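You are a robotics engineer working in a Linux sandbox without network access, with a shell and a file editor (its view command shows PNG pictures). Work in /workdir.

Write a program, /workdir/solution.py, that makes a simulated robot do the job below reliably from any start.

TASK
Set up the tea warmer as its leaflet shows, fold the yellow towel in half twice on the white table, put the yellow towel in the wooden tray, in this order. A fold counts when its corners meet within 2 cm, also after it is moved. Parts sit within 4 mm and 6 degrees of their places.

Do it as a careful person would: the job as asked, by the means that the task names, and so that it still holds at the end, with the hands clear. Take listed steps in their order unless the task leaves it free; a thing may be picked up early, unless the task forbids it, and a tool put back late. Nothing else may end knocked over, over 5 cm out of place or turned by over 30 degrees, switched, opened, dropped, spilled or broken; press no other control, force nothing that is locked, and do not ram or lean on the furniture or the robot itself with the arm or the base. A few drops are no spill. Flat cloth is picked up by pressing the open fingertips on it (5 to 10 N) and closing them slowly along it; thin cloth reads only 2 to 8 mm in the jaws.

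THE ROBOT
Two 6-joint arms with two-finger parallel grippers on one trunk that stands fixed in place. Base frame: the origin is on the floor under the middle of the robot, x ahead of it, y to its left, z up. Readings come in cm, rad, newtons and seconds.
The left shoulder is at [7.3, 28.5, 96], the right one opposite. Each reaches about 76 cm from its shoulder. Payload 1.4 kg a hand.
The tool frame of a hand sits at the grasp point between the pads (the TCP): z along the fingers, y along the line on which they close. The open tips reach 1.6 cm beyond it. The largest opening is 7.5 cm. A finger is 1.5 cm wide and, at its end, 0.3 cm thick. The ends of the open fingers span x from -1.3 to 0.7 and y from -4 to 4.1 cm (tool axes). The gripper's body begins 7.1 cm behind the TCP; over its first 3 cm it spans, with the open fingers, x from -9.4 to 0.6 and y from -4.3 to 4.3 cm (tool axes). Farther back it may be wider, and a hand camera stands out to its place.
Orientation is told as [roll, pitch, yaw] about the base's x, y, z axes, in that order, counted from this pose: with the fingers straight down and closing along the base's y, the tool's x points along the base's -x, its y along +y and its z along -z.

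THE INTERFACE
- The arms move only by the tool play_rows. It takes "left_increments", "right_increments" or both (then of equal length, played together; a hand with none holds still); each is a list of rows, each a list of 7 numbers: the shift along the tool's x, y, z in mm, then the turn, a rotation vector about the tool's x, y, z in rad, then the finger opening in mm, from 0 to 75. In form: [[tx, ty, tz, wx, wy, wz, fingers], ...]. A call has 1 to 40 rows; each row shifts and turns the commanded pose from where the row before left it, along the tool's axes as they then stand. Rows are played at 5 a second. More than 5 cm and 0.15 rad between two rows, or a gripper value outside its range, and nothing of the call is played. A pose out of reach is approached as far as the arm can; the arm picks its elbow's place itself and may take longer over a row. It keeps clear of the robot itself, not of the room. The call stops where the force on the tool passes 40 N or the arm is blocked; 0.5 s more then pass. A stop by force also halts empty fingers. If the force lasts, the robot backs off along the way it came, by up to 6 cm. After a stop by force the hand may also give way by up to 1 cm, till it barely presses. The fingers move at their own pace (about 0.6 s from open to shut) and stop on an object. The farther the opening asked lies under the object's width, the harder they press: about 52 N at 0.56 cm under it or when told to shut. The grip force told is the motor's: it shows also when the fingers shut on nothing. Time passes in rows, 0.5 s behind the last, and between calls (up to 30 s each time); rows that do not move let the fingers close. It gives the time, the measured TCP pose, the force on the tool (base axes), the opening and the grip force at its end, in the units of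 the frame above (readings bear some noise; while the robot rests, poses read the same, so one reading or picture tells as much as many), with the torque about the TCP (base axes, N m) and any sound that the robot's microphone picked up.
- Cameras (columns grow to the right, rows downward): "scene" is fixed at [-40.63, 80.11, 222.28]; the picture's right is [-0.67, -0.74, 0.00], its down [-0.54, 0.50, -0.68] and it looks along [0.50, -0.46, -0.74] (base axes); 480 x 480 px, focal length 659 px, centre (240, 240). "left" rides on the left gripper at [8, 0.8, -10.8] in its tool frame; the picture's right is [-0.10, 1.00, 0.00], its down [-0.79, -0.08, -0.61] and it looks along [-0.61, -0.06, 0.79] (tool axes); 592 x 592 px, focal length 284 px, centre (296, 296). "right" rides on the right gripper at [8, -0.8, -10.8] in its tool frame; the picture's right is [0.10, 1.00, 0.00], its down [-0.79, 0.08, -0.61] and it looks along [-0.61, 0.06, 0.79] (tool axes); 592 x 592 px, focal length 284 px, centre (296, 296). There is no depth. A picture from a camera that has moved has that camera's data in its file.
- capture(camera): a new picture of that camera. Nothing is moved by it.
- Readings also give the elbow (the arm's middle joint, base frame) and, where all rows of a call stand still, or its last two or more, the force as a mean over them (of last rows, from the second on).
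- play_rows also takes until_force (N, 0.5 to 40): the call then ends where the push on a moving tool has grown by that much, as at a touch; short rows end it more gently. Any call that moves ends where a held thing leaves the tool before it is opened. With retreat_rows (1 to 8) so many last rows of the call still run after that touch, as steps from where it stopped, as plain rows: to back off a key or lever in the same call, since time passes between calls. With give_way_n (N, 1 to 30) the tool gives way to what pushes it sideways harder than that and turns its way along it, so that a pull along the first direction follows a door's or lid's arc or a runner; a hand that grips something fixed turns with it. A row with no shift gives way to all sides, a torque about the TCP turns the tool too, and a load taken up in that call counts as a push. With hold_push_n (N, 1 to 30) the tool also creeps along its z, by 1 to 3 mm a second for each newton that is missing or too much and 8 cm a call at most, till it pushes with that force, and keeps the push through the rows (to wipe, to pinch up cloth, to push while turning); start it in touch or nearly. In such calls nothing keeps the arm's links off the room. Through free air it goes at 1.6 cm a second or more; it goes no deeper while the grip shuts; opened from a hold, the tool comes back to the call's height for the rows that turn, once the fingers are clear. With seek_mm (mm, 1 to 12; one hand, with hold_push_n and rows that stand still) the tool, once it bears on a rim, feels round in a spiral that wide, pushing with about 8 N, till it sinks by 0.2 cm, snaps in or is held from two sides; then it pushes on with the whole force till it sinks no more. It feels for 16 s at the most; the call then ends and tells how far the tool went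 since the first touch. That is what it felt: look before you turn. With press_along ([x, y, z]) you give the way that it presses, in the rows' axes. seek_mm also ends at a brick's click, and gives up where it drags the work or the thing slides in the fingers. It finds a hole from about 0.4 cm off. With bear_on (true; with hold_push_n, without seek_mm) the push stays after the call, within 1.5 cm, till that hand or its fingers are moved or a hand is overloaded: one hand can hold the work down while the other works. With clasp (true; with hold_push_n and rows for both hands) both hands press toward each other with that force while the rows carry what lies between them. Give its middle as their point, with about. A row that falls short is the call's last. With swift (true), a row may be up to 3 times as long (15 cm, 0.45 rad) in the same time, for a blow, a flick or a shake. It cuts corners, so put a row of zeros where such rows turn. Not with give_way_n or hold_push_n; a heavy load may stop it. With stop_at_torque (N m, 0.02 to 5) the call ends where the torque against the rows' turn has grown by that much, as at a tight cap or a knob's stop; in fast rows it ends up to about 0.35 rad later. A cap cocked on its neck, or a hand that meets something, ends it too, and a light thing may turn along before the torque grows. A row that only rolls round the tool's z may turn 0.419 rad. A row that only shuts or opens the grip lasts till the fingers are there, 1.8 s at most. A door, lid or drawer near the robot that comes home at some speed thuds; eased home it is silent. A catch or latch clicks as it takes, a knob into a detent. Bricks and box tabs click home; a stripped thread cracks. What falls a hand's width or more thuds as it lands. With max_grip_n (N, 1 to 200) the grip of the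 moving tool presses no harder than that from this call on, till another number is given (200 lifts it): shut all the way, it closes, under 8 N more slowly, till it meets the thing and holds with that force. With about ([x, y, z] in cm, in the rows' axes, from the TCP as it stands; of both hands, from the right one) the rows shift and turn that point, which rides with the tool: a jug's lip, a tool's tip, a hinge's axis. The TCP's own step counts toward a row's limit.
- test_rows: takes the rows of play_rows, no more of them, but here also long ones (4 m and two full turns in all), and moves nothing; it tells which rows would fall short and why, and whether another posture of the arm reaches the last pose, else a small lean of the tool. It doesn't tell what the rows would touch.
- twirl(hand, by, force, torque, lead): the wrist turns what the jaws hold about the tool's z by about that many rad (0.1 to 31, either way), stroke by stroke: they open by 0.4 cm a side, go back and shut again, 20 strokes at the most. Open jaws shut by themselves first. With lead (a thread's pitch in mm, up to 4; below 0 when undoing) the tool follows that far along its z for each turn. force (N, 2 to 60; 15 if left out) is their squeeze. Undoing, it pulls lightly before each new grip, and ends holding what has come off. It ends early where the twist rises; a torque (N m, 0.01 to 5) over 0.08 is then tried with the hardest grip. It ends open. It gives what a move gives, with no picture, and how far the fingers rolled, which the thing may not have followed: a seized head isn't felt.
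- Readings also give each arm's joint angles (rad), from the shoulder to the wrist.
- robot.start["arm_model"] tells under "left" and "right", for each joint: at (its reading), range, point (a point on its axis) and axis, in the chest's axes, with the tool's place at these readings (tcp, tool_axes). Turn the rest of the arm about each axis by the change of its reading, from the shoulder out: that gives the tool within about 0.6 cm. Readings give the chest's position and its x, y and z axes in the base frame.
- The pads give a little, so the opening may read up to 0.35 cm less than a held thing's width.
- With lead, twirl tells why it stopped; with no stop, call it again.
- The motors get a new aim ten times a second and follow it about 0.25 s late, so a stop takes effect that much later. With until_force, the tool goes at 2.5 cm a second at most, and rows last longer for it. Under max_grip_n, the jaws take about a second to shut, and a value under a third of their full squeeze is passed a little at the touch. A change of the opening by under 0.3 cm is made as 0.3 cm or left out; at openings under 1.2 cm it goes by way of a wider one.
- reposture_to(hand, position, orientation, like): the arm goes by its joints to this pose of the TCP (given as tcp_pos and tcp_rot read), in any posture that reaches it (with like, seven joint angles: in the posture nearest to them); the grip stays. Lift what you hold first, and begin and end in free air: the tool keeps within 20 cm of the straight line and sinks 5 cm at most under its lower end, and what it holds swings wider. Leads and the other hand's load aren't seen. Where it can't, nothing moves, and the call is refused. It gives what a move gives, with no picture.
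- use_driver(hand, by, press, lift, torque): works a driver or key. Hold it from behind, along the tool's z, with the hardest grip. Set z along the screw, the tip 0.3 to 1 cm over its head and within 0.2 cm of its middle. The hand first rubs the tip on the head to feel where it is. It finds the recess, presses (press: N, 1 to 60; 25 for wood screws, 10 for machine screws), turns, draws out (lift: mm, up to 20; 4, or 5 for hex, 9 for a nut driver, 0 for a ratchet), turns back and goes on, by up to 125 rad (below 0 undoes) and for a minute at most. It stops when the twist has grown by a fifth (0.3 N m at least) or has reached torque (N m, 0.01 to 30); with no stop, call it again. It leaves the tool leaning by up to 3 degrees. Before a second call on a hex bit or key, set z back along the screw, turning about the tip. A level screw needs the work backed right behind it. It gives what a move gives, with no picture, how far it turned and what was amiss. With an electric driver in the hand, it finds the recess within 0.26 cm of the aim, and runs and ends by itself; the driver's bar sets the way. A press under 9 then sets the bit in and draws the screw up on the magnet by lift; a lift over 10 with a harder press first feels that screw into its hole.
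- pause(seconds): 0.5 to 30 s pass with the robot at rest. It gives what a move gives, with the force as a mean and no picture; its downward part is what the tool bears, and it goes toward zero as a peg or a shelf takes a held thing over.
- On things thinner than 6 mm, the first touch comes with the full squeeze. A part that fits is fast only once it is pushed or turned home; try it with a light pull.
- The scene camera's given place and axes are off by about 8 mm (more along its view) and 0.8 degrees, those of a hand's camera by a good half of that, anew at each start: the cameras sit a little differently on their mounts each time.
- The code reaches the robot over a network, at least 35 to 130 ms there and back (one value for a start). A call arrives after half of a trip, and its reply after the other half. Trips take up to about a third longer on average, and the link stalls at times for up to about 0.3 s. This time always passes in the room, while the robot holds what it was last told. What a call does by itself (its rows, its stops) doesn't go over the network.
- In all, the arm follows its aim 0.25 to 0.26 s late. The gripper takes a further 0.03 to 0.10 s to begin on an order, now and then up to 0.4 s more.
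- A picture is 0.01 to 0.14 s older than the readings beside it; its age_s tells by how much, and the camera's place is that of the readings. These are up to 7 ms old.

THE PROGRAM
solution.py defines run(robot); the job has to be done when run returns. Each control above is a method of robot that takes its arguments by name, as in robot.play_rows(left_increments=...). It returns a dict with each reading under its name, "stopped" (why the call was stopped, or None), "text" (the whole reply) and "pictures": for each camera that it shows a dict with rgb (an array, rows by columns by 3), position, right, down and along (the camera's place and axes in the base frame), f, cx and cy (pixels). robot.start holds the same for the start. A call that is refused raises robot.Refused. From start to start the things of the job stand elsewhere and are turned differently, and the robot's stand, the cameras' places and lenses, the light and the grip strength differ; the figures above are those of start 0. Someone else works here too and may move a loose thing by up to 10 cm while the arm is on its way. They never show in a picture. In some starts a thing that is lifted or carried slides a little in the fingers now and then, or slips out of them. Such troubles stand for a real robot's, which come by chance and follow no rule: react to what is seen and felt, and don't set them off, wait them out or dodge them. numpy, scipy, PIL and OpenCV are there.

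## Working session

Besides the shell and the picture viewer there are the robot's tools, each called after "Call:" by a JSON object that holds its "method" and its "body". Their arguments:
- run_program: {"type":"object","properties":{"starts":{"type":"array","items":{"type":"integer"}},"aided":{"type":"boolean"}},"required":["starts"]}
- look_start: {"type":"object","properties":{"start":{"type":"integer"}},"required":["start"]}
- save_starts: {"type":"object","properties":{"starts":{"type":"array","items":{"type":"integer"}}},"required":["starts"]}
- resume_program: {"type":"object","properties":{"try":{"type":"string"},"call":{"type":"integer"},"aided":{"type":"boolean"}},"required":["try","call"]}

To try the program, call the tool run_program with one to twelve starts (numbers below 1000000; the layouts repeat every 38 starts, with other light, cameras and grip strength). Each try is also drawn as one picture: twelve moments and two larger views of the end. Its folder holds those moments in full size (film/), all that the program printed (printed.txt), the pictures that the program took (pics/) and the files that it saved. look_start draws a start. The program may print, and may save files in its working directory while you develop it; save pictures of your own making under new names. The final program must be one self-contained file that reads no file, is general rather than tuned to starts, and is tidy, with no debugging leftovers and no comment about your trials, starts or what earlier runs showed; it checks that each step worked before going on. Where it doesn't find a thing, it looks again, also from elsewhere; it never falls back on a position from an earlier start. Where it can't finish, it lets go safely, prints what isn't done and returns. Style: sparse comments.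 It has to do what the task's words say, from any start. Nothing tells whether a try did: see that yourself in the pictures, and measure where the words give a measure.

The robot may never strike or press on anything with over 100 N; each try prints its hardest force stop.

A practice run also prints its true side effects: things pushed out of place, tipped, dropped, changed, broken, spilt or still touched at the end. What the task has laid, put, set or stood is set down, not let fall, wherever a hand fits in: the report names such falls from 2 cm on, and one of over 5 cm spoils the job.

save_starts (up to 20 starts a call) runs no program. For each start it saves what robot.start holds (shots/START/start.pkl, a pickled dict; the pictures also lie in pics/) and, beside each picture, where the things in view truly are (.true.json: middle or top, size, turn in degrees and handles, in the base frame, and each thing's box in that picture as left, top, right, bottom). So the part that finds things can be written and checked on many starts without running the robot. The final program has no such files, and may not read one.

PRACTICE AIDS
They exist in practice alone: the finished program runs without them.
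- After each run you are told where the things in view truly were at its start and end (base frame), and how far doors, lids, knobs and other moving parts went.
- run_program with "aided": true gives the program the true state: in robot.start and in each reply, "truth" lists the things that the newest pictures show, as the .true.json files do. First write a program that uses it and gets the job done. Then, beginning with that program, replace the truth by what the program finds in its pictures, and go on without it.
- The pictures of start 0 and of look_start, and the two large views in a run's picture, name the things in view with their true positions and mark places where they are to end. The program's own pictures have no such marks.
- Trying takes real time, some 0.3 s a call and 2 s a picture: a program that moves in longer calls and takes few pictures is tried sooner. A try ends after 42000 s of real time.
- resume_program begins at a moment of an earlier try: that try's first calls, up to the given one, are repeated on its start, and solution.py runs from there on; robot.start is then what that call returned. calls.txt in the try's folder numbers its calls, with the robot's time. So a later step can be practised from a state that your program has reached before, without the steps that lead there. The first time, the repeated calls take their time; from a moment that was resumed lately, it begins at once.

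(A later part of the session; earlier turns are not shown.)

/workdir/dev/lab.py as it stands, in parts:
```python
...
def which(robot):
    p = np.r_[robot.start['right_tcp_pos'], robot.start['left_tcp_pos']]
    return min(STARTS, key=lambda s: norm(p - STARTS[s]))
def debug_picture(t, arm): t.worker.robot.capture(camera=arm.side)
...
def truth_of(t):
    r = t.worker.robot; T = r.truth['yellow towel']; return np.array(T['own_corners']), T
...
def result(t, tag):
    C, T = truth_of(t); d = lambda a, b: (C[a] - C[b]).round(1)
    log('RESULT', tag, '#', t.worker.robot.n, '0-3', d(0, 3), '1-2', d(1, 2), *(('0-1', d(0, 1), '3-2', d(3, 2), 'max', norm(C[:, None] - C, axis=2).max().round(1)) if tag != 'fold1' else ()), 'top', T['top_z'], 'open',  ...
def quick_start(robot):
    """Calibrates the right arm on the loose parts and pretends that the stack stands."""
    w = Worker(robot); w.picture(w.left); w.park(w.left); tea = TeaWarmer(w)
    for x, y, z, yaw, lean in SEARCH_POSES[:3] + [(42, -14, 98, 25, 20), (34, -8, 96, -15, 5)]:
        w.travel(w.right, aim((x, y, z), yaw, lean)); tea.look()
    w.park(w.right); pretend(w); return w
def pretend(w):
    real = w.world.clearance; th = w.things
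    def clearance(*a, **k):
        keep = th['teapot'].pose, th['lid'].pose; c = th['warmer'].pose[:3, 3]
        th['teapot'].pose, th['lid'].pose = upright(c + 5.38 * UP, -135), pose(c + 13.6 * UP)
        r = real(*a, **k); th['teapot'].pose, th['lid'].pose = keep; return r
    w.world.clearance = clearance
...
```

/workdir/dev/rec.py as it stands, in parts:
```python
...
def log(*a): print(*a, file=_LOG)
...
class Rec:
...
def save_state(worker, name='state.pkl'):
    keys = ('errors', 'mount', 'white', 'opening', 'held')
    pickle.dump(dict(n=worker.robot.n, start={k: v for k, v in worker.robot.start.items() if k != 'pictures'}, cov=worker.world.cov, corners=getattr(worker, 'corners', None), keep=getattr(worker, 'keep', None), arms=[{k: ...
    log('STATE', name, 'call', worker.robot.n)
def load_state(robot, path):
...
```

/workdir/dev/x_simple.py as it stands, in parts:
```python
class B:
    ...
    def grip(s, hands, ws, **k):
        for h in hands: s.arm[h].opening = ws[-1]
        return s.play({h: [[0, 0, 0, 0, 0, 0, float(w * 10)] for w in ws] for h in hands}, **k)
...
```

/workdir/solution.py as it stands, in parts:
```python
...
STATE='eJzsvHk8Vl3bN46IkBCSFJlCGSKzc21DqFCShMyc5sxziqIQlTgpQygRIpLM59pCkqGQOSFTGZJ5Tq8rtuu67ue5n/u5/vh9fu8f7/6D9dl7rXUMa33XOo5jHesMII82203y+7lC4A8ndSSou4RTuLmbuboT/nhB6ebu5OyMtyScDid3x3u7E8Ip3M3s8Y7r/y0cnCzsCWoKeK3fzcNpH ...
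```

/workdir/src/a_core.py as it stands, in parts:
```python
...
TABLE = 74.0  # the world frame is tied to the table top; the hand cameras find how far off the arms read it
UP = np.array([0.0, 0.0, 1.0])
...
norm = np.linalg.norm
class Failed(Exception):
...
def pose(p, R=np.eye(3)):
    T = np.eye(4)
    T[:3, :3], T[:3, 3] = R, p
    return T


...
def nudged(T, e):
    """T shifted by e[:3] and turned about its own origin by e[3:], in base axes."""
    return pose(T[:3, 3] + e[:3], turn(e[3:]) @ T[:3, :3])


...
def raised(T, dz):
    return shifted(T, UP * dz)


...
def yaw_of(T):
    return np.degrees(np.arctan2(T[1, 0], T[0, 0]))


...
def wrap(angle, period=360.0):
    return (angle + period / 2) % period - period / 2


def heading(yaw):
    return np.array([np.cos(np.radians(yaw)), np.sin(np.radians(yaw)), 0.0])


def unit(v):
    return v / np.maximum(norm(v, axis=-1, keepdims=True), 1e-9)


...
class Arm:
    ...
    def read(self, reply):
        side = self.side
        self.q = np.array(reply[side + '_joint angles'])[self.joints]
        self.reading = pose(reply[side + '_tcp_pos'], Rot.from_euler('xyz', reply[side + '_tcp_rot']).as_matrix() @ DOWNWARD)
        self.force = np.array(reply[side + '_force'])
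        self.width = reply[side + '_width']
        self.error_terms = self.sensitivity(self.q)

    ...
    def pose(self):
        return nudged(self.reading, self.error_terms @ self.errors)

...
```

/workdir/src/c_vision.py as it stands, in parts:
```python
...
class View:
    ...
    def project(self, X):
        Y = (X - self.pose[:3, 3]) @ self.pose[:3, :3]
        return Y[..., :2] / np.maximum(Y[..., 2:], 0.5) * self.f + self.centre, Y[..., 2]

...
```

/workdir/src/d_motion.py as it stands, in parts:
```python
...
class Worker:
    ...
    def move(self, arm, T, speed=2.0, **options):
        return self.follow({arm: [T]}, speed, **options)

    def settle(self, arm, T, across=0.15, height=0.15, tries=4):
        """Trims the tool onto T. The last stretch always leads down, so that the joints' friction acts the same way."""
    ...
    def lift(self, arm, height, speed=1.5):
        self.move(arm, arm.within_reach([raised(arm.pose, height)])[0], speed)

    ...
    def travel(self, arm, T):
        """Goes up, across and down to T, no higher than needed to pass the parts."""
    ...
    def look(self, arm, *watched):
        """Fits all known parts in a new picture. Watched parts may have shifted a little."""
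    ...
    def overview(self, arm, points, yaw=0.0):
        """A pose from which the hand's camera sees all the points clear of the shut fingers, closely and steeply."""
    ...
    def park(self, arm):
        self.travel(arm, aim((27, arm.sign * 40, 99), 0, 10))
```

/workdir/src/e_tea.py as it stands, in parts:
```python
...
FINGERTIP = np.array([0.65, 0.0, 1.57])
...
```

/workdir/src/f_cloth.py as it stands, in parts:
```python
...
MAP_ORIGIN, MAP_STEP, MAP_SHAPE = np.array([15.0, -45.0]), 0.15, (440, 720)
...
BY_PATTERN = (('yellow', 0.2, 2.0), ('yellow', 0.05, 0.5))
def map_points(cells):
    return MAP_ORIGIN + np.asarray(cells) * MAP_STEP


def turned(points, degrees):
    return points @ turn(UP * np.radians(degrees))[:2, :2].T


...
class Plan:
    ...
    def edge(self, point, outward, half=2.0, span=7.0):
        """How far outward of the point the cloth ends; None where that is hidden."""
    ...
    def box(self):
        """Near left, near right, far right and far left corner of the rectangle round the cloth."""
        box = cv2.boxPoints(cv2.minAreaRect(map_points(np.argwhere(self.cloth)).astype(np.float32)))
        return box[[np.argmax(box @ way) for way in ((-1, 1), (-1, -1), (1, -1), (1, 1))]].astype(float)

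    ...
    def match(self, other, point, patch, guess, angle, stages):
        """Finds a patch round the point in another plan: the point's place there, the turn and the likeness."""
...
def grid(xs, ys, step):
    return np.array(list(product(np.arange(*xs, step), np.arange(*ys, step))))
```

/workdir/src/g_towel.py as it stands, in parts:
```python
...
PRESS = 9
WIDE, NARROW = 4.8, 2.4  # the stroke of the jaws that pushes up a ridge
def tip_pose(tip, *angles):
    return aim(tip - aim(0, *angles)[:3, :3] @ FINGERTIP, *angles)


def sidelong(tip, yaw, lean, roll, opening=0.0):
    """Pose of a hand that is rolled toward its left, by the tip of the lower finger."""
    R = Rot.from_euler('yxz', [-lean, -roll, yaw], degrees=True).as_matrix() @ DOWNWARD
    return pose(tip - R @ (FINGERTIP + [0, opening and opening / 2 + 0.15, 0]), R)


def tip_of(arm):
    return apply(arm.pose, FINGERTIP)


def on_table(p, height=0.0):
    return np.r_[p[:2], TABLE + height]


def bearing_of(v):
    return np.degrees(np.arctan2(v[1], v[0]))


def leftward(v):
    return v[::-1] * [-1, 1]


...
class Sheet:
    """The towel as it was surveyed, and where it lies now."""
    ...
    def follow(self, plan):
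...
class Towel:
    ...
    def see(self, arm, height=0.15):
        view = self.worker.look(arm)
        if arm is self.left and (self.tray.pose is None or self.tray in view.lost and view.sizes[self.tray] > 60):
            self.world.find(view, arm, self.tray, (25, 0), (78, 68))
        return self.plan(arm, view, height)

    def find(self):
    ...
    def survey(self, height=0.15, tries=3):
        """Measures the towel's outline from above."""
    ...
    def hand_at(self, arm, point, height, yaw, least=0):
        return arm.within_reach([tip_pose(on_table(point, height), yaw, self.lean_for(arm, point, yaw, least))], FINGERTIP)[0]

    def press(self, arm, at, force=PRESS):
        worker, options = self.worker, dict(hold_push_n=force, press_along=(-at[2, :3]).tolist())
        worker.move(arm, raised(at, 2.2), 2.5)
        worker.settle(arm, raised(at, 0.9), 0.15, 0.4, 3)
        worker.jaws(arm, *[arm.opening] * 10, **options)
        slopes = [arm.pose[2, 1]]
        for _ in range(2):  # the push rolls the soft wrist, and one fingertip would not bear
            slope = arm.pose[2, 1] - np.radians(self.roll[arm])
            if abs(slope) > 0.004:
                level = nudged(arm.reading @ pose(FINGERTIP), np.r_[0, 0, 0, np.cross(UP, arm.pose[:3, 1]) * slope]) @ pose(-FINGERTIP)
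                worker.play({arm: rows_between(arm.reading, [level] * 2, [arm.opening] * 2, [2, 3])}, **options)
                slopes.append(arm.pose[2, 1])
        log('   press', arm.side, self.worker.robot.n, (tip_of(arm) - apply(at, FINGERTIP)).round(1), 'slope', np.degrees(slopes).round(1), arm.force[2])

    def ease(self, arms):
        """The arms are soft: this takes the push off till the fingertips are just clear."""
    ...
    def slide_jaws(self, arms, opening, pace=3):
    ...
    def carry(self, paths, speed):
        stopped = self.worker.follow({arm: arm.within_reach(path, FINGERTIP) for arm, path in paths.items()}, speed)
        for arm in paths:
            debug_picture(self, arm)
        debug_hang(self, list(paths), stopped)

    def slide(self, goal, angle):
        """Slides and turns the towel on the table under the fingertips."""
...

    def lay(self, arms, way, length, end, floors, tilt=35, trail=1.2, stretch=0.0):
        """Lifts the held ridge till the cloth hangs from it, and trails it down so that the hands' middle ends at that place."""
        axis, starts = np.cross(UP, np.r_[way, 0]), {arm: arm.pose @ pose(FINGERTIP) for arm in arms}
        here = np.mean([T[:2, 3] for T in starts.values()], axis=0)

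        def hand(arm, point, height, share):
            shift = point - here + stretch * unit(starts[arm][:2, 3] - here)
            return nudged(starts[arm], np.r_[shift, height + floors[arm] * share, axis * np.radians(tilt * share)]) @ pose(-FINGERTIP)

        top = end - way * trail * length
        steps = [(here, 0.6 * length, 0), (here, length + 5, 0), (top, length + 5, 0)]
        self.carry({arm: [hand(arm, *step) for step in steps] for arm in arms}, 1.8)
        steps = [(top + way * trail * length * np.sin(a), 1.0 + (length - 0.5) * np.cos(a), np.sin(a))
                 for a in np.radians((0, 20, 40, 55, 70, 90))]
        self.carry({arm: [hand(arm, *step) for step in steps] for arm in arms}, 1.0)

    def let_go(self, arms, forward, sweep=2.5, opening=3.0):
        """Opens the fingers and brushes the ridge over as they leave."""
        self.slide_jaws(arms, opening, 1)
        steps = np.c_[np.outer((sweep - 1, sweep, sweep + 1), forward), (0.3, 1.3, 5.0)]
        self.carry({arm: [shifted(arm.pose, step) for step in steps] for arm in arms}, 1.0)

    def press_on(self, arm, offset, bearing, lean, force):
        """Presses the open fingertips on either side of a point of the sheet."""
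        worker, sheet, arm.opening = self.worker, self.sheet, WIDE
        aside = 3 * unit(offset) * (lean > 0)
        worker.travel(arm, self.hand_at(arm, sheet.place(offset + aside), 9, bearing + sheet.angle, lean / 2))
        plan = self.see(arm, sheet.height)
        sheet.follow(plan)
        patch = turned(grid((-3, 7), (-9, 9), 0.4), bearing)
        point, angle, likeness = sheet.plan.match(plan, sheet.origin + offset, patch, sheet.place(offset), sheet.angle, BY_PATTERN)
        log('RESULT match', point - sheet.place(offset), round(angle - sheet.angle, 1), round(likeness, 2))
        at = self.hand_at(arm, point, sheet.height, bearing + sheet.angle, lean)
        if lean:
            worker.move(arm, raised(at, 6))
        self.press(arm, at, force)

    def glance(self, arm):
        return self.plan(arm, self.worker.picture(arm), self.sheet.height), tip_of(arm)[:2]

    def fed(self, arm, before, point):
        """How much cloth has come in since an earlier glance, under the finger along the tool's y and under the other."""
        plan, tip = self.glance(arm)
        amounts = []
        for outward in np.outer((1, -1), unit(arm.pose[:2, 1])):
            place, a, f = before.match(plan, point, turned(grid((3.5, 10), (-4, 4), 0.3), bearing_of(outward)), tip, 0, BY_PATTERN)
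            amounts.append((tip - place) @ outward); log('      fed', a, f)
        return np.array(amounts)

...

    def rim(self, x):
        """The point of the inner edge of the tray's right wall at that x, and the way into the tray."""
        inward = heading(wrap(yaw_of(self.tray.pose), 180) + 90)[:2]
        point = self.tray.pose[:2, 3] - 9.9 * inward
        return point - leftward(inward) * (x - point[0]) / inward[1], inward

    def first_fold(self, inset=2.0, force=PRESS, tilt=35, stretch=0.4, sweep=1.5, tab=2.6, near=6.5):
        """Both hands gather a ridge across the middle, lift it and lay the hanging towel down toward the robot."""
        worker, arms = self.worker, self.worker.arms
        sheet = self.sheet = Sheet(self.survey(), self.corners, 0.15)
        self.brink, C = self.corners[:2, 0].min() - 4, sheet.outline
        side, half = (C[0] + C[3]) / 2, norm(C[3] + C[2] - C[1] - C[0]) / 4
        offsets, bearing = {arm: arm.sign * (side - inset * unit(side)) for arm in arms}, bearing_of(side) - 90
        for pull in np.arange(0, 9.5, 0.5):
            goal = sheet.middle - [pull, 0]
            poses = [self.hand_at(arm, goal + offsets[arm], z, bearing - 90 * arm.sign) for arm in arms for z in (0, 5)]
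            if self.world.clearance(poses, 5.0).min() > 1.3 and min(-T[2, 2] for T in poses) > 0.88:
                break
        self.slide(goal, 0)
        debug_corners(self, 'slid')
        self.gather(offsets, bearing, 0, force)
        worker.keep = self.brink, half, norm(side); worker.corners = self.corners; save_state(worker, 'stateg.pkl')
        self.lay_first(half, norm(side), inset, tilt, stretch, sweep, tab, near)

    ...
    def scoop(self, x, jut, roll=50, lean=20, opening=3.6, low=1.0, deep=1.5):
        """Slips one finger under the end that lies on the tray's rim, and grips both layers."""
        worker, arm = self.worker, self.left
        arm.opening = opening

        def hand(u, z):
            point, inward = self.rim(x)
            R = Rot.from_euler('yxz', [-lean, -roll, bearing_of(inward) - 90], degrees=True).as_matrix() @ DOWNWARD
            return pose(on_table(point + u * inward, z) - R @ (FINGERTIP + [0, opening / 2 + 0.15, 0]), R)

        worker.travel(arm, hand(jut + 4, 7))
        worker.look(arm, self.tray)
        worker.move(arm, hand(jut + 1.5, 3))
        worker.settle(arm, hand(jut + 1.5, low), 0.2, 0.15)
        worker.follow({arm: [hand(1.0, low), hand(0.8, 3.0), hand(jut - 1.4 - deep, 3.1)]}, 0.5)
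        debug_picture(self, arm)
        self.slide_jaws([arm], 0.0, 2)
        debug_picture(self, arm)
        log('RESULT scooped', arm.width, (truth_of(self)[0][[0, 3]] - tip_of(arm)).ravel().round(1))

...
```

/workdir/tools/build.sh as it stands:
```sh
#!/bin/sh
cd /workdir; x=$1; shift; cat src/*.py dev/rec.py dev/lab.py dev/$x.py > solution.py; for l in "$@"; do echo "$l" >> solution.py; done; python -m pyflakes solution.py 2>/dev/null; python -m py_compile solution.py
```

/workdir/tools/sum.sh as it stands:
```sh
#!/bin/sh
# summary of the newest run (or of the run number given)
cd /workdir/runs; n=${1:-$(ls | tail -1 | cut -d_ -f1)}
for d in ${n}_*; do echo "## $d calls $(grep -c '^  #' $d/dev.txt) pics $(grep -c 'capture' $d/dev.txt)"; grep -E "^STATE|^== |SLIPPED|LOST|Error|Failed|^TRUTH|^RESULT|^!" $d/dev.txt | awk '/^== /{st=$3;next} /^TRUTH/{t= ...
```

View /workdir/view/m.png

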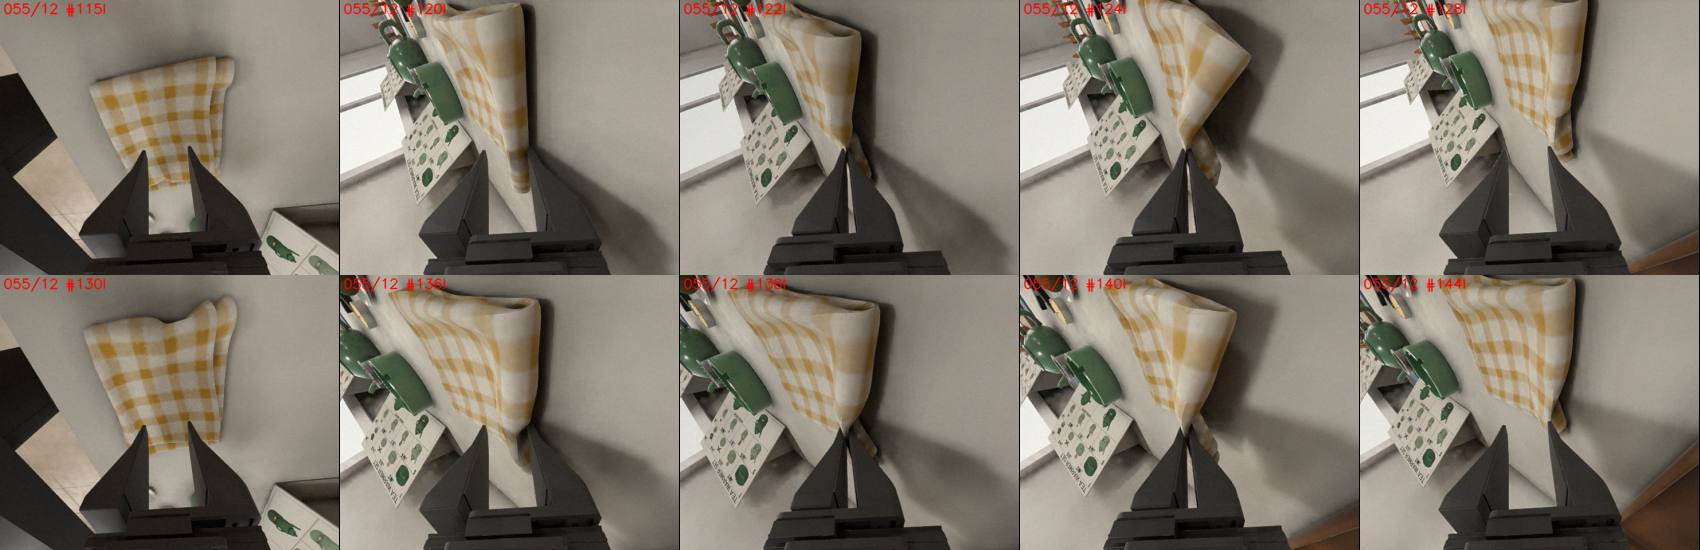

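```bash
cd /workdir && cp src/g_towel.py dev/g_towel_055.txt && python - <<'EOF'
p='/workdir/src/g_towel.py'; s=open(p).read()
def cut(a,b,new):
    global s
    i=s.index(a); j=s.index(b,i) if b else len(s); s=s[:i]+new+s[j:]
cut("    def lay(self","    def let_go",'''    def lay(self, grips, way, length, end, floors, trail=1.2, stretch=0.0, tilt=35):
        """Trails the hanging cloth down that way, so that the hands' middle ends at that place."""
        axis, starts = np.cross(UP, np.r_[way, 0]), {arm: T @ pose(FINGERTIP) for arm, T in grips.items()}
        here = np.mean([T[:2, 3] for T in starts.values()], axis=0)

        def hand(arm, share, height):
            shift = end - way * trail * length * (1 - share) - here + stretch * unit(starts[arm][:2, 3] - here)
            return nudged(starts[arm], np.r_[shift, height + floors[arm] * share, axis * np.radians(tilt * share)]) @ pose(-FINGERTIP)

        self.carry({arm: [hand(arm, 0, length + 5)] for arm in grips}, 1.8)
        angles = np.radians((0, 20, 40, 55, 70, 90))
        self.carry({arm: [hand(arm, np.sin(a), 1.0 + (length - 0.5) * np.cos(a)) for a in angles] for arm in grips}, 1.0)

''')
cut("    def press_on(","    def glance",'''    def press_on(self, arm, offset, bearing):
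        """Presses the open fingertips on either side of a point of the sheet."""
        sheet, arm.opening = self.sheet, WIDE
        self.worker.travel(arm, self.hand_at(arm, sheet.place(offset), 9, bearing + sheet.angle))
        plan = self.see(arm, sheet.height)
        sheet.follow(plan)
        patch = turned(grid((-3, 7), (-9, 9), 0.4), bearing)
        point, angle, likeness = sheet.plan.match(plan, sheet.origin + offset, patch, sheet.place(offset), sheet.angle, BY_PATTERN)
        log('   match', point - sheet.place(offset), round(angle - sheet.angle, 1), round(likeness, 2))
        self.press(arm, self.hand_at(arm, point, sheet.height, bearing + sheet.angle))

''')
cut("    def fed(","    def rim(",'''    def lopsided(self, arm, before, point):
        """How much more cloth has come in since an earlier glance under the finger along the tool's y than under the other."""
        plan, tip = self.glance(arm)
        amounts = []
        for outward in np.outer((1, -1), unit(arm.pose[:2, 1])):
            place = before.match(plan, point, turned(grid((3.5, 10), (-4, 4), 0.3), bearing_of(outward)), tip, 0, BY_PATTERN)[0]
            amounts.append((tip - place) @ outward)
        log('RESULT fed', arm.side, round(self.roll[arm], 1), np.array(amounts))
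        return amounts[0] - amounts[1]

    def seat(self, arm, offset, bearing):
        """Presses on the sheet, till a short stroke of the jaws shows that both fingertips bear."""
        gain, last = 1.0, 0.0
        for _ in range(6):
            self.press_on(arm, offset, bearing)
            before = self.glance(arm)
            self.slide_jaws([arm], WIDE - 0.9)
            slip = np.clip(self.lopsided(arm, *before) / 0.9, -1, 1)
            if abs(slip) < 0.4:
                return before
            self.slide_jaws([arm], WIDE)
            gain *= 0.6 if slip * last < 0 else 1
            self.roll[arm], last = self.roll[arm] + gain * slip, slip
            self.worker.lift(arm, 6)
        raise Failed('cannot get a hold on the towel')

    def gather(self, offsets, bearing):
        """Pushes up a ridge between two points of the sheet, and grips it at both."""
        arms = list(offsets)
        for _ in range(3):
            before = {arm: self.seat(arm, offsets[arm], bearing - 90 * arm.sign) for arm in arms}
            self.slide_jaws(arms, NARROW)
            slips = {arm: self.lopsided(arm, *before[arm]) for arm in arms}
            if max(map(abs, slips.values())) < 0.7:
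                self.ease(arms)
                self.slide_jaws(arms, 0.0)
                log('RESULT held', [arm.width for arm in arms])
                return
            self.slide_jaws(arms, WIDE)
            for arm in arms:
                self.roll[arm] += 0.3 * slips[arm]
                self.worker.lift(arm, 6)
        raise Failed('cannot gather the towel')

''')
cut("    def first_fold(",None,'''    def first_fold(self, inset=2.0, jut=3.0):
        """Both hands gather a ridge across the middle, lift it and lay the hanging towel down toward the robot."""
        worker, arms = self.worker, self.worker.arms
        sheet = self.sheet = Sheet(self.survey(), self.corners, 0.15)
        self.brink, C = self.corners[:2, 0].min() - 4, sheet.outline
        side, half = (C[0] + C[3]) / 2, norm(C[3] + C[2] - C[1] - C[0]) / 4
        offsets, bearing = {arm: arm.sign * (side - inset * unit(side)) for arm in arms}, bearing_of(side) - 90
        for pull in np.arange(0, 9.5, 0.5):
            goal = sheet.middle - [pull, 0]
            poses = [self.hand_at(arm, goal + offsets[arm], z, bearing - 90 * arm.sign) for arm in arms for z in (0, 5)]
            if self.world.clearance(poses, 5.0).min() > 1.3 and min(-T[2, 2] for T in poses) > 0.88:
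                break
        self.slide(goal, 0)
        self.gather(offsets, bearing)
        grips, left = {arm: arm.pose for arm in arms}, unit(tip_of(self.left)[:2] - tip_of(self.right)[:2])
        forward, crease = -leftward(left), max(self.brink + 5, self.tray.pose[0, 3] - 16)
        end = self.rim(crease + half / 2)[0] + left * (jut - norm(side)) - forward * (half / 2 - 2)
        self.carry({arm: [raised(T, z) for z in (0.6 * half, half + 3)] for arm, T in grips.items()}, 1.8)
        self.lay(grips, -forward, half - 2, end, {self.left: 2.5, self.right: 0}, stretch=0.4)
        self.let_go(arms, -forward, 1.5, 2.0)
        self.corners = end + np.array([(0, 1), (0, -1), (1, -1), (1, 1)]) * [half, norm(side)] @ np.array([forward, left]) - 2 * forward
        worker.park(self.right)

    def strip(self):
        """The once folded towel's corners, taken from the part that lies flat."""
        plan = self.survey(0.4, 1)
        point, inward = self.rim(self.corners[:, 0].mean())
        plan.cloth &= (map_points(np.moveaxis(np.indices(MAP_SHAPE), 0, -1)) - point) @ inward < -9
        C = plan.box()
        left = unit(C[0] + C[3] - C[1] - C[2])
        C[[0, 3]] += np.outer((point - C[[0, 3]]) @ inward / (left @ inward), left)
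        log('   strip', C.ravel().round(1), truth_of(self)[0][:, :2].ravel())
        return C

    def tab(self, corner):
        """Looks down on the end that juts over the tray's rim: the x of its open corner, and how far it juts."""
        arm = self.left
        point, inward = self.rim(corner - 1.5)
        self.worker.travel(arm, self.hand_at(arm, point - 3.5 * inward, 7, bearing_of(inward) - 180))
        view = self.worker.look(arm, self.tray)
        (point, inward), along, across = self.rim(corner), np.arange(-12, 5, 0.1), np.arange(0, 7, 0.1)
        places = point - along[:, None, None] * leftward(inward) + across[:, None] * inward
        u = view.project(np.insert(places, 2, TABLE + 2.3, axis=-1))[0]
        green = cv2.remap(view.image, (u - 0.5).astype(np.float32), None, cv2.INTER_LINEAR)[..., 1]
        cv2.imwrite('tab.png', np.clip(green * 200, 0, 255).astype(np.uint8))
        juts = (across * (green > 1.8 * np.median(green[:, 50:]))).max(1)
        end = along[np.flatnonzero(juts > 0.6).max()]
        jut = np.median(juts[abs(along - end + 7) < 1.2])
        log('RESULT tab', round(corner + end, 1), round(jut, 1), 'true', truth_of(self)[0][[0, 3], 0], (truth_of(self)[0][[0, 3], :2] - point) @ inward, truth_of(self)[0][[0, 3], 2] - 74)
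        return corner + end, jut

    def scoop(self, x, jut, lean, opening=3.6):
        """Slips one finger under the end that lies on the tray's rim, and grips both layers. Gives the depth of the grip."""
        worker, arm, arm.opening = self.worker, self.left, opening

        def hand(u, z):
            point, inward = self.rim(x)
            return sidelong(on_table(point + u * inward, z), bearing_of(inward) - 90, lean, 50, opening)

        arm.opening, stop = opening, np.clip(jut - 1.6, 0.7, 1.4)
        worker.travel(arm, hand(jut + 4, 7))
        worker.look(arm, self.tray)
        worker.move(arm, hand(jut + 1.5, 3))
        worker.settle(arm, hand(jut + 1.5, 1.0), 0.2, 0.15)
        worker.follow({arm: [hand(stop, 1.0), hand(stop, 2.3)]}, 0.5)
        debug_picture(self, arm)
        self.slide_jaws([arm], 0.0, 2)
        log('RESULT scooped', arm.width, round(jut - stop + 1.15, 1), (truth_of(self)[0][[0, 3]] - tip_of(arm)).ravel().round(1))
        return jut - stop + 1.15

    def second_fold(self, hold=7.8, h=9, lag=45, roll=25, extra=1.0, land=1.5, sweep=4.5, aside=-0.8):
        """The left hand takes the end off the rim and carries it over to the other end."""
        worker, arm, C = self.worker, self.left, self.strip()
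        corner, jut = self.tab(C[3, 0] - 1)
        forward, across = unit(C[1] + C[2] - C[0] - C[3]), unit(C[1] - C[2])
        yaw, leans = bearing_of(forward) + 90, np.arange(20, 33, 4)
        room = arm.room([sidelong(on_table(C[2] + hold * across, 4), yaw, lean, roll) for lean in leans])
        lean = leans[np.argmax(np.r_[room[:-1], 1] > 0.06)]

        def hand(point, ahead, z, roll=lag):
            return sidelong(on_table(point + ahead * forward, z), yaw, lean, roll)

        flap = self.scoop(corner - hold, jut, lean)
        start = tip_of(arm)[:2]
        self.carry({arm: [hand(start, *step) for step in ((0, 6), (2, h - 1), (6, h), (16, h - 1))]}, 1.5)
        seen = self.see(arm, 0.4).corner(C, 2, 6.0)
        log('RESULT far corner', lean, C[2] - truth_of(self)[0][2, :2], seen is not None and seen - truth_of(self)[0][2, :2])
        goal = (C[2] if seen is None else seen) + (hold + aside) * across - forward * (flap + extra)
        self.carry({arm: [hand(goal, -5, 4.5), hand(goal, -1.5, 2.5), hand(goal, -0.5, 2.2, roll), hand(goal, 0, land, roll)]}, 1.0)
        worker.move(arm, hand(goal, 0, land, roll), 0.5)
        tip = tip_of(arm)
        self.let_go([arm], forward, sweep)
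        log('RESULT landed', (tip - on_table(goal)).round(1), (truth_of(self)[0] - tip)[:, :2].ravel().round(1))
        C[[0, 3]] = (C[[0, 3]] + C[[1, 2]]) / 2
        self.corners = C

    def into_tray(self, roll=50, inside=1.3, opening=3.6):
        """Takes the folded towel by its last crease, lifts it and trails it down along the tray."""
        worker, arm, C = self.worker, self.left, self.corners
        out, point = unit(C[0] + C[3] - C[1] - C[2]), (C[0] + C[3]) / 2
        arm.opening, yaw, lean = opening, bearing_of(out) - 90, 15
        worker.travel(arm, self.hand_at(arm, point - out * 5, 9, yaw - 90))
        point = point + out * self.see(arm, 1.0).edge(point, out)
        length = (point - (C[1] + C[2]) / 2) @ out - 1.5

        def hand(beyond, z):
            return sidelong(on_table(point + out * beyond, z), yaw, lean, roll, opening)

        worker.travel(arm, hand(2, 5))
        worker.move(arm, hand(1.2, 2))
        worker.settle(arm, hand(1.2, 0.3), 0.2, 0.1)
        worker.move(arm, hand(-inside, 0.3), 0.5)
        self.slide_jaws([arm], 0.0, 2)
        log('RESULT taken', arm.width, round(length, 1)); result(self, 'taken')
        self.carry({arm: [sidelong(on_table(point - out * back, z), yaw, lean, tilt) for back, z, tilt in ((1, 6, roll), (4, length, 20), (4, length + 5, 0))]}, 1.8)
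        result(self, 'hanging')
        along = wrap(yaw_of(self.tray.pose), 180)
        way = -heading(along)[:2]
        end = self.tray.pose[:2, 3] + way * (length / 2 + 1)
        self.lay({arm: tip_pose(on_table(end, 0.3), along - 90, lean)}, way, length, end, {arm: 0.7}, 1.1)
        self.let_go([arm], way, 1.0, 2.0)
        self.corners = self.tray.pose[:2, 3] + turned(np.array([(-9, 8), (-9, -8), (9, -8), (9, 8)]), along)
''')
s=s.replace("worker, arm, arm.opening = self.worker, self.left, opening","worker, arm = self.worker, self.left")
s=s.replace("    def press(self, arm, at, force=PRESS):","    def press(self, arm, at, force=PRESS):")
open(p,'w').write(s)
EOF
cat > dev/x13.py <<'EOF'
VAR = {}
def run(robot):
    robot = Rec(robot)
    try:
        if 'STATE' in globals():
            w = load_state(robot, STATE); pretend(w); t = Towel(w); t.corners = w.corners; v = V
            if w.keep: t.brink = w.keep[0]
        else:
            v = VAR.get(which(robot), VAR.get('all', ({}, {}, {}))); w = quick_start(robot); t = Towel(w); t.find(); w.corners = t.corners; save_state(w)
        if any(v): log('RESULT variant', v)
        def keep(name): w.corners = t.corners; w.keep = t.brink,; save_state(w, name)
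        if v[0] is not None:
            t.first_fold(**v[0]); debug_picture(t, t.left); result(t, 'fold1'); keep('state1.pkl')
        if v[1] is not None:
            t.second_fold(**v[1]); t.survey(.8, 1); result(t, 'fold2'); keep('state2.pkl')
        if v[2] is not None:
            t.into_tray(**v[2]); w.travel(t.left, w.overview(t.left, np.insert(t.corners, 2, TABLE, axis=1))); t.see(t.left, 1.2); result(t, 'end')
    except Exception:
        log(traceback.format_exc()); print(traceback.format_exc()[-100:])
EOF
tools/build.sh x13
```

```text
(no output)
```

Call:
{"method": "run_program", "body": {"starts": [2,14,11,34], "aided": true}}

```text
start 2: the program ran to its end; ended at 227 s after 117 calls; force stops 0; side effects: none; picture: runs/056_start2/film.png
truly, at the start (base frame, cm): green tea warmer middle [54.0, -24.5, 76.5], turned -45.0 degrees; tealight middle [42.3, -26.7, 74.8], turned -85.0 degrees; cross grate middle [37.0, -39.5, 74.6], turned -41.0 degrees; green teapot middle [51.7, -51.4, 78.4], turned -172.0 degrees; ginger piece middle [34.2, -28.8, 74.8], turned -87.0 degrees; steel infuser middle [51.6, -36.6, 77.0], turned -94.0 degrees; blooming tea ball middle [39.9, -19.5, 76.0], turned -99.0 degrees; green teapot lid middle [35.8, -56.7, 75.9], turned -76.0 degrees; yellow towel middle [51.5, 2.9, 74.1], its own corners [[35.4, 21.2, 74.2], [36.6, -15.0, 74.3], [66.7, -14.9, 74.1], [65.5, 21.4, 74.1]], 100% lying open; white table top [56.5, -8.0, 74.0], turned -90.0 degrees; towel tray top [52.9, 33.0, 74.5], turned -1.0 degrees; little dish middle [39.9, -19.5, 74.6], turned -99.0 degrees; gingerbread roof middle [31.5, -80.5, 75.2], turned 0.0 degrees; lower tree half middle [45.5, -76.1, 78.7], turned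 -90.0 degrees; gingerbread fence middle [40.5, -80.5, 76.9], turned -90.0 degrees; wooden tray middle [52.9, 33.0, 75.2], turned -1.0 degrees
truly, at the end (base frame, cm): green tea warmer middle [54.0, -24.5, 76.5], turned -45.0 degrees; tealight middle [42.3, -26.7, 74.8], turned -85.0 degrees; cross grate middle [37.0, -39.5, 74.6], turned -41.0 degrees; green teapot middle [51.7, -51.4, 78.4], turned -172.0 degrees; ginger piece middle [34.2, -28.8, 74.8], turned -87.0 degrees; steel infuser middle [51.6, -36.6, 77.0], turned -94.0 degrees; blooming tea ball middle [39.9, -19.5, 76.0], turned -99.0 degrees; green teapot lid middle [35.8, -56.7, 75.9], turned -76.0 degrees; yellow towel middle [50.6, 33.8, 75.4], its own corners [[53.0, 26.8, 74.6], [60.3, 27.2, 74.8], [60.8, 27.3, 74.6], [55.8, 27.8, 74.6]], 29% lying open; white table top [56.5, -8.0, 74.0], turned -90.0 degrees; towel tray top [52.9, 33.0, 74.5], turned -1.0 degrees; wooden tray middle [52.9, 33.0, 75.2], turned -1.0 degrees; little dish middle [39.9, -19.5, 74.6], turned -99.0 degrees

start 14: the program ran to its end; ended at 215 s after 116 calls; force stops 0; side effects: honey towel is still touched; picture: runs/056_start14/film.png
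truly, at the start (base frame, cm): green tea warmer middle [59.0, -34.5, 76.5], turned -45.0 degrees; tealight middle [46.3, -37.3, 74.8], turned -87.0 degrees; cross grate middle [43.6, -50.5, 74.6], turned -55.0 degrees; green teapot middle [58.9, -57.0, 78.4], turned 180.0 degrees; ginger piece middle [39.8, -37.5, 74.8], turned -94.0 degrees; steel infuser middle [61.5, -45.6, 77.0], turned -91.0 degrees; blooming tea ball middle [43.3, -29.8, 76.0], turned -103.0 degrees; green teapot lid middle [43.6, -65.8, 75.9], turned -176.0 degrees; yellow towel middle [56.5, -7.1, 74.1], its own corners [[40.4, 11.2, 74.2], [41.6, -25.0, 74.3], [71.7, -24.9, 74.1], [70.5, 11.4, 74.1]], 100% lying open; white table top [61.5, -18.0, 74.0], turned -90.0 degrees; towel tray top [56.5, 23.5, 74.5], turned 0.0 degrees; little dish middle [43.3, -29.8, 74.6], turned -103.0 degrees; wooden tray middle [56.5, 23.5, 75.2], turned 0.0 degrees
truly, at the end (base frame, cm): green tea warmer middle [59.0, -34.5, 76.5], turned -45.0 degrees; tealight middle [46.3, -37.3, 74.8], turned -87.0 degrees; cross grate middle [43.6, -50.5, 74.6], turned -55.0 degrees; green teapot middle [58.9, -57.0, 78.4], turned 180.0 degrees; ginger piece middle [39.8, -37.5, 74.8], turned -94.0 degrees; steel infuser middle [61.5, -45.6, 77.0], turned -91.0 degrees; blooming tea ball middle [43.3, -29.8, 76.0], turned -103.0 degrees; green teapot lid middle [43.6, -65.8, 75.9], turned -176.0 degrees; yellow towel middle [49.7, 9.3, 94.0], its own corners [[48.8, 13.3, 109.0], [50.8, 15.7, 78.9], [53.8, 13.7, 76.6], [51.9, 11.2, 112.6]], 10% lying open; white table top [61.5, -18.0, 74.0], turned -90.0 degrees; towel tray top [56.5, 22.7, 74.5], turned 1.0 degrees; little dish middle [43.3, -29.8, 74.6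], turned -103.0 degrees; wooden tray middle [56.5, 22.7, 75.2], turned 1.0 degrees
[0, 0]))
                                 ~^^^^^^
TypeError: 'NoneType' object is not subscriptable

start 11: the program ran to its end; ended at 214 s after 117 calls; force stops 0; side effects: tea ginger is still touched; honey towel is still touched; picture: runs/056_start11/film.png
truly, at the start (base frame, cm): green tea warmer middle [44.0, -19.5, 76.5], turned -45.0 degrees; tealight middle [37.9, -31.7, 74.8], turned -74.0 degrees; cross grate middle [27.9, -30.7, 74.6], turned -36.0 degrees; green teapot middle [43.2, -45.3, 78.4], turned -175.0 degrees; ginger piece middle [24.6, -0.9, 74.8], turned 162.0 degrees; steel infuser middle [49.0, -32.6, 77.0], turned -64.0 degrees; blooming tea ball middle [26.6, -15.7, 76.0], turned -91.0 degrees; green teapot lid middle [26.5, -48.2, 75.9], turned -22.0 degrees; yellow towel middle [41.5, 7.9, 74.1], its own corners [[25.4, 26.2, 74.2], [26.6, -10.0, 74.3], [56.7, -9.9, 74.1], [55.5, 26.4, 74.1]], 100% lying open; white table top [46.5, -3.0, 74.0], turned -90.0 degrees; towel tray top [41.5, 38.5, 74.5], turned 0.0 degrees; lower tree half middle [35.5, -71.1, 78.7], turned -90.0 degrees; gingerbread fence middle [30.5, -75.5, 76.9], turned -90.0 degrees; little dish middle [26.6, -15.7, 74.6], turned -91.0 degrees; gingerbread roof middle [21.5, -75.5, 75.2], turned 0.0 degrees; wooden tray middle [41.5, 38.5, 75.2], turned 0.0 degrees
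truly, at the end (base frame, cm): green tea warmer middle [44.0, -19.5, 76.5], turned -45.0 degrees; tealight middle [37.9, -31.7, 74.8], turned -74.0 degrees; cross grate middle [27.9, -30.7, 74.6], turned -36.0 degrees; green teapot middle [43.2, -45.3, 78.4], turned -175.0 degrees; steel infuser middle [49.0, -32.6, 77.0], turned -64.0 degrees; blooming tea ball middle [26.6, -15.7, 76.0], turned -91.0 degrees; green teapot lid middle [26.5, -48.2, 75.9], turned -22.0 degrees; yellow towel middle [38.9, 40.2, 77.0], its own corners [[39.9, 32.3, 74.9], [46.6, 32.3, 74.8], [46.4, 31.6, 74.7], [42.3, 33.1, 75.2]], 22% lying open; white table top [46.5, -3.0, 74.0], turned -90.0 degrees; wooden tray middle [41.5, 38.5, 75.2], turned 0.0 degrees; little dish middle [26.6, -15.7, 74.6], turned -91.0 degrees; lower tree half middle [35.5, -71.1, 78.7], turned -90.0 degrees; teapot leaflet middle [63.9, -33.0, 85.4], turned -90.0 degrees; gingerbread wall middle [40.5, -75.5, 78.4], turned -90.0 degrees; biscuit rack middle [38.0, -75.5, 74.8], turned -90.0 degrees

start 34: the program ran to its end; ended at 239 s after 136 calls; force stops 0; side effects: none; picture: runs/056_start34/film.png
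truly, at the start (base frame, cm): green tea warmer middle [59.0, -14.5, 76.5], turned -45.0 degrees; tealight middle [46.7, -18.7, 74.8], turned -90.0 degrees; cross grate middle [43.4, -26.0, 74.6], turned -40.0 degrees; green teapot middle [58.9, -37.0, 78.4], turned 180.0 degrees; ginger piece middle [47.7, -27.3, 74.8], turned -78.0 degrees; steel infuser middle [58.0, -25.5, 77.0], turned -90.0 degrees; blooming tea ball middle [45.4, -9.0, 76.0], turned -86.0 degrees; green teapot lid middle [42.7, -44.3, 75.9], turned 121.0 degrees; yellow towel middle [56.5, 12.9, 74.1], its own corners [[40.4, 31.2, 74.2], [41.6, -5.0, 74.3], [71.7, -4.9, 74.1], [70.5, 31.4, 74.1]], 100% lying open; white table top [61.5, 2.0, 74.0], turned -90.0 degrees; towel tray top [54.1, 43.7, 74.5], turned 1.0 degrees; gingerbread roof middle [36.5, -70.5, 75.2], turned 0.0 degrees; little dish middle [45.4, -9.0, 74.6], turned -86.0 degrees; lower tree half middle [50.5, -66.1, 78.7], turned -90.0 degrees; gingerbread fence middle [45.5, -70.5, 76.9], turned -90.0 degrees; pointed tree half middle [50.5, -74.9, 79.0], turned -90.0 degrees
truly, at the end (base frame, cm): green tea warmer middle [59.0, -14.5, 76.5], turned -45.0 degrees; tealight middle [46.7, -18.7, 74.8], turned -90.0 degrees; cross grate middle [43.4, -26.0, 74.6], turned -40.0 degrees; green teapot middle [58.9, -37.0, 78.4], turned 180.0 degrees; ginger piece middle [47.7, -27.3, 74.8], turned -78.0 degrees; steel infuser middle [58.0, -25.5, 77.0], turned -90.0 degrees; blooming tea ball middle [45.4, -9.0, 76.0], turned -86.0 degrees; green teapot lid middle [42.7, -44.3, 75.9], turned 121.0 degrees; yellow towel middle [54.0, 46.3, 75.7], its own corners [[41.9, 38.6, 74.9], [60.4, 39.3, 75.3], [57.3, 49.4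, 74.6], [59.8, 45.3, 74.7]], 29% lying open; white table top [61.5, 2.0, 74.0], turned -90.0 degrees; towel tray top [54.0, 43.7, 74.5], turned 1.0 degrees; wooden tray middle [54.0, 43.7, 75.2], turned 1.0 degrees; gingerbread roof middle [36.5, -70.5, 75.2], turned 0.0 degrees; lower tree half middle [50.5, -66.1, 78.7], turned -90.0 degrees; gingerbread fence middle [45.5, -70.5, 76.9], turned -90.0 degrees; little dish middle [45.4, -9.0, 74.6], turned -86.0 degrees
```

```bash
cd /workdir && tools/sum.sh | cut -c1-150 | sed 's/^: RESULT //'
```

```text
## 056_start11 calls 126 pics 47
: STATE state.pkl call 25
located [34.   7.6] 0.0 0.97
located [34.   7.6] 0.0 0.94
fed left 0.0 [0.5 0.5]
located [33.5  7.3] 1.5 0.92
fed right 0.0 [0.51 0.29]
fed left 0.0 [1.25 1.3 ]
fed right 0.0 [1.2  0.99]
held [0.21, 0.2]
fold1 # 76 0-3 [ 0.2  1.1 -1.6] 1-2 [0.1 1.  0. ] top 77.6 open 0.51
: STATE state1.pkl call 76
tab 39.5 2.0 true [38.8 38.6] [2.93 1.83] [2.  3.6]
scooped 0.21 2.4 [7.2 2.8 0.9 7.  1.1 1.3]
far corner 20 [ 0.57 -1.07] [-0.24 -0.01]
landed [ 0.  -0.1  1.5] [ 7.   0.9  7.4 -2.1  7.3 -3.1  6.8  0.4]
fold2 # 98 0-3 [0.2 0.5 0.7] 1-2 [0.1 1.  0. ] 0-1 [-0.4  3.   3.6] 3-2 [-0.5  3.5  2.9] max 5.4 top 77.7 open 0.27
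: STATE state2.pkl call 98
taken 0.29 17.2
taken # 105 0-3 [ 0.1 -0.6  0.3] 1-2 [0.1 1.  0. ] 0-1 [-0.1  0.3  0.7] 3-2 [-0.1  1.9  0.4] max 1.9 top 77.7 open 0.26
hanging # 107 0-3 [ 0.6 -2.   0.7] 1-2 [-0.5  0.6  0.4] 0-1 [ 0.6 -5.   3. ] 3-2 [-0.5 -2.4  2.7] max 5.9 top 97.4 open 0.07
end # 117 0-3 [-2.4 -0.8 -0.3] 1-2 [0.2 0.7 0.1] 0-1 [-6.7  0.   0.1] 3-2 [-4.1  1.5  0.5] max 6.7 top 83.6 open 0.22

## 056_start14 calls 127 pics 43
: STATE state.pkl call 26
located [48.3 -7.2] -3.0 0.95
located [48.8 -7. ] -1.5 0.93
fed left 0.0 [0.5  0.45]
located [48.1 -7.2] -3.0 0.94
fed right 0.0 [0.35 0.4 ]
fed left 0.0 [1.2 1.1]
fed right 0.0 [1.3  1.15]
held [0.24, 0.2]
fold1 # 82 0-3 [-0.2  2.1 -3.1] 1-2 [3.3 2.4 0. ] top 77.8 open 0.53
: STATE state1.pkl call 82
tab 60.5 5.9 true [55.  55.2] [2.77 0.67] [0.6 3.7]
scooped 0.0 5.6 [ 2.5  1.8 -2.6  2.5 -0.4  1.1]
far corner 28 [ 3.38 -0.12] [2.67 0.54]
landed [-0.1  0.3  1. ] [ 6.1 28.7  7.8 -5.   4.5 -7.4  6.1 26.5]
fold2 # 104 0-3 [ 0.   2.2 -3.7] 1-2 [3.3 2.4 0. ] 0-1 [-1.7 33.7  0.5] 3-2 [ 1.6 33.9  4.2] max 36.1 top 78.3 open 0.53
: STATE state2.pkl call 104
taken 0.44 33.6
taken # 114 0-3 [-0.3  1.  -3.4] 1-2 [3.3 2.4 0. ] 0-1 [-2.6 33.3  0.5] 3-2 [ 1.  34.7  3.9] max 35.7 top 78.5 open 0.51
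hanging # 116 0-3 [-3.2  2.1 -3.6] 1-2 [-3.   1.9  2.3] 0-1 [-2.  -2.4 30.1] 3-2 [-1.8 -2.6 36. ] max 36.1 top 112.6 open 0.1
: TypeError: 'NoneType' object is not subscriptable

## 056_start2 calls 129 pics 47
: STATE state.pkl call 25
located [45.1  2.3] 0.0 0.98
located [45.1  2.3] 0.0 0.93
fed left 0.0 [0.61 0.6 ]
located [44.9  2.3] 0.0 0.93
fed right 0.0 [0.45 0.45]
fed left 0.0 [1.25 1.25]
fed right 0.0 [1.25 1.15]
held [0.22, 0.22]
fold1 # 76 0-3 [ 0.3 -0.4 -3.2] 1-2 [-0.1  1.  -0.1] top 78.8 open 0.52
: STATE state1.pkl call 76
tab 52.1 2.2 true [50.7 50.4] [1.92 2.31] [0.9 4.1]
scooped 0.22 2.7 [ 5.9  2.9 -1.   6.   1.8  1.6]
far corner 20 [ 1.21 -1.58] [ 0.22 -0.39]
landed [ 0.3 -0.1  1.5] [ 6.9 -1.1  6.4 -2.1  6.5 -3.1  7.3 -1.1]
fold2 # 99 0-3 [-0.4  0.   0.2] 1-2 [-0.1  1.   0. ] 0-1 [0.5 1.  1. ] 3-2 [0.8 2.  0.8] max 2.3 top 76.4 open 0.29
: STATE state2.pkl call 99
taken 0.35 17.2
taken # 106 0-3 [-0.4  0.1  0.2] 1-2 [-0.1  1.   0. ] 0-1 [0.5 1.  1. ] 3-2 [0.8 1.9 0.8] max 2.3 top 76.7 open 0.28
hanging # 108 0-3 [-0.1 -0.7  0.7] 1-2 [-0.4  0.8  0.6] 0-1 [ 0.9 -4.2  3.2] 3-2 [ 0.6 -2.7  3.1] max 5.4 top 98.0 open 0.06
end # 117 0-3 [-2.8 -1.   0. ] 1-2 [-0.5 -0.1  0.2] 0-1 [-7.3 -0.4 -0.2] 3-2 [-5.   0.5  0. ] max 7.8 top 77.6 open 0.29

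## 056_start34 calls 147 pics 50
: STATE state.pkl call 25
located [49.2 13.5] 0.0 0.97
located [49.2 13.5] 0.0 0.94
fed left 0.0 [0.5  0.69]
located [49.  13.5] 0.0 0.91
fed right 0.0 [ 0.45 -0.15]
located [49.2 13.3] -1.5 0.93
fed right 0.7 [0.45 0.35]
fed left 0.0 [1.25 1.3 ]
fed right 0.7 [1.2 1.1]
held [0.22, 0.22]
fold1 # 95 0-3 [-0.2  0.5 -1.6] 1-2 [-0.7  0.7 -0.1] top 77.5 open 0.52
: STATE state1.pkl call 95
tab 55.6 0.0 true [54.9 55.1] [2.1 1.6] [0.6 2.2]
scooped 0.18 0.4 [ 7.2  2.2 -2.7  6.9  1.9 -0.3]
far corner 20 [ 0.46 -0.75] [-0.25  0.64]
landed [-0.   0.1  1.5] [10.6 15.1  6.5 -1.5  7.2 -2.2  7.1 -2.2]
fold2 # 118 0-3 [ 3.5 17.3 -0.6] 1-2 [-0.7  0.7 -0.1] 0-1 [ 4.1 16.6  0. ] 3-2 [-0.1  0.   0.5] max 17.7 top 77.4 open 0.32
: STATE state2.pkl call 118
taken 0.22 19.9
taken # 125 0-3 [ 3.5 17.5 -0.5] 1-2 [-0.7  0.7 -0.1] 0-1 [ 4.1 16.8  0.1] 3-2 [-0.1  0.   0.5] max 17.9 top 77.4 open 0.31
hanging # 127 0-3 [12.  10.2 18.2] 1-2 [10.6  4.8  5.4] 0-1 [ 6.8  4.2 12.8] 3-2 [ 5.4 -1.2  0. ] max 26.7 top 101.8 open 0.13
end # 136 0-3 [-17.9  -6.7   0.2] 1-2 [  3.1 -10.1   0.7] 0-1 [-18.5  -0.7  -0.4] 3-2 [ 2.5 -4.1  0.1] max 19.1 top 78.9 open 0.29
```

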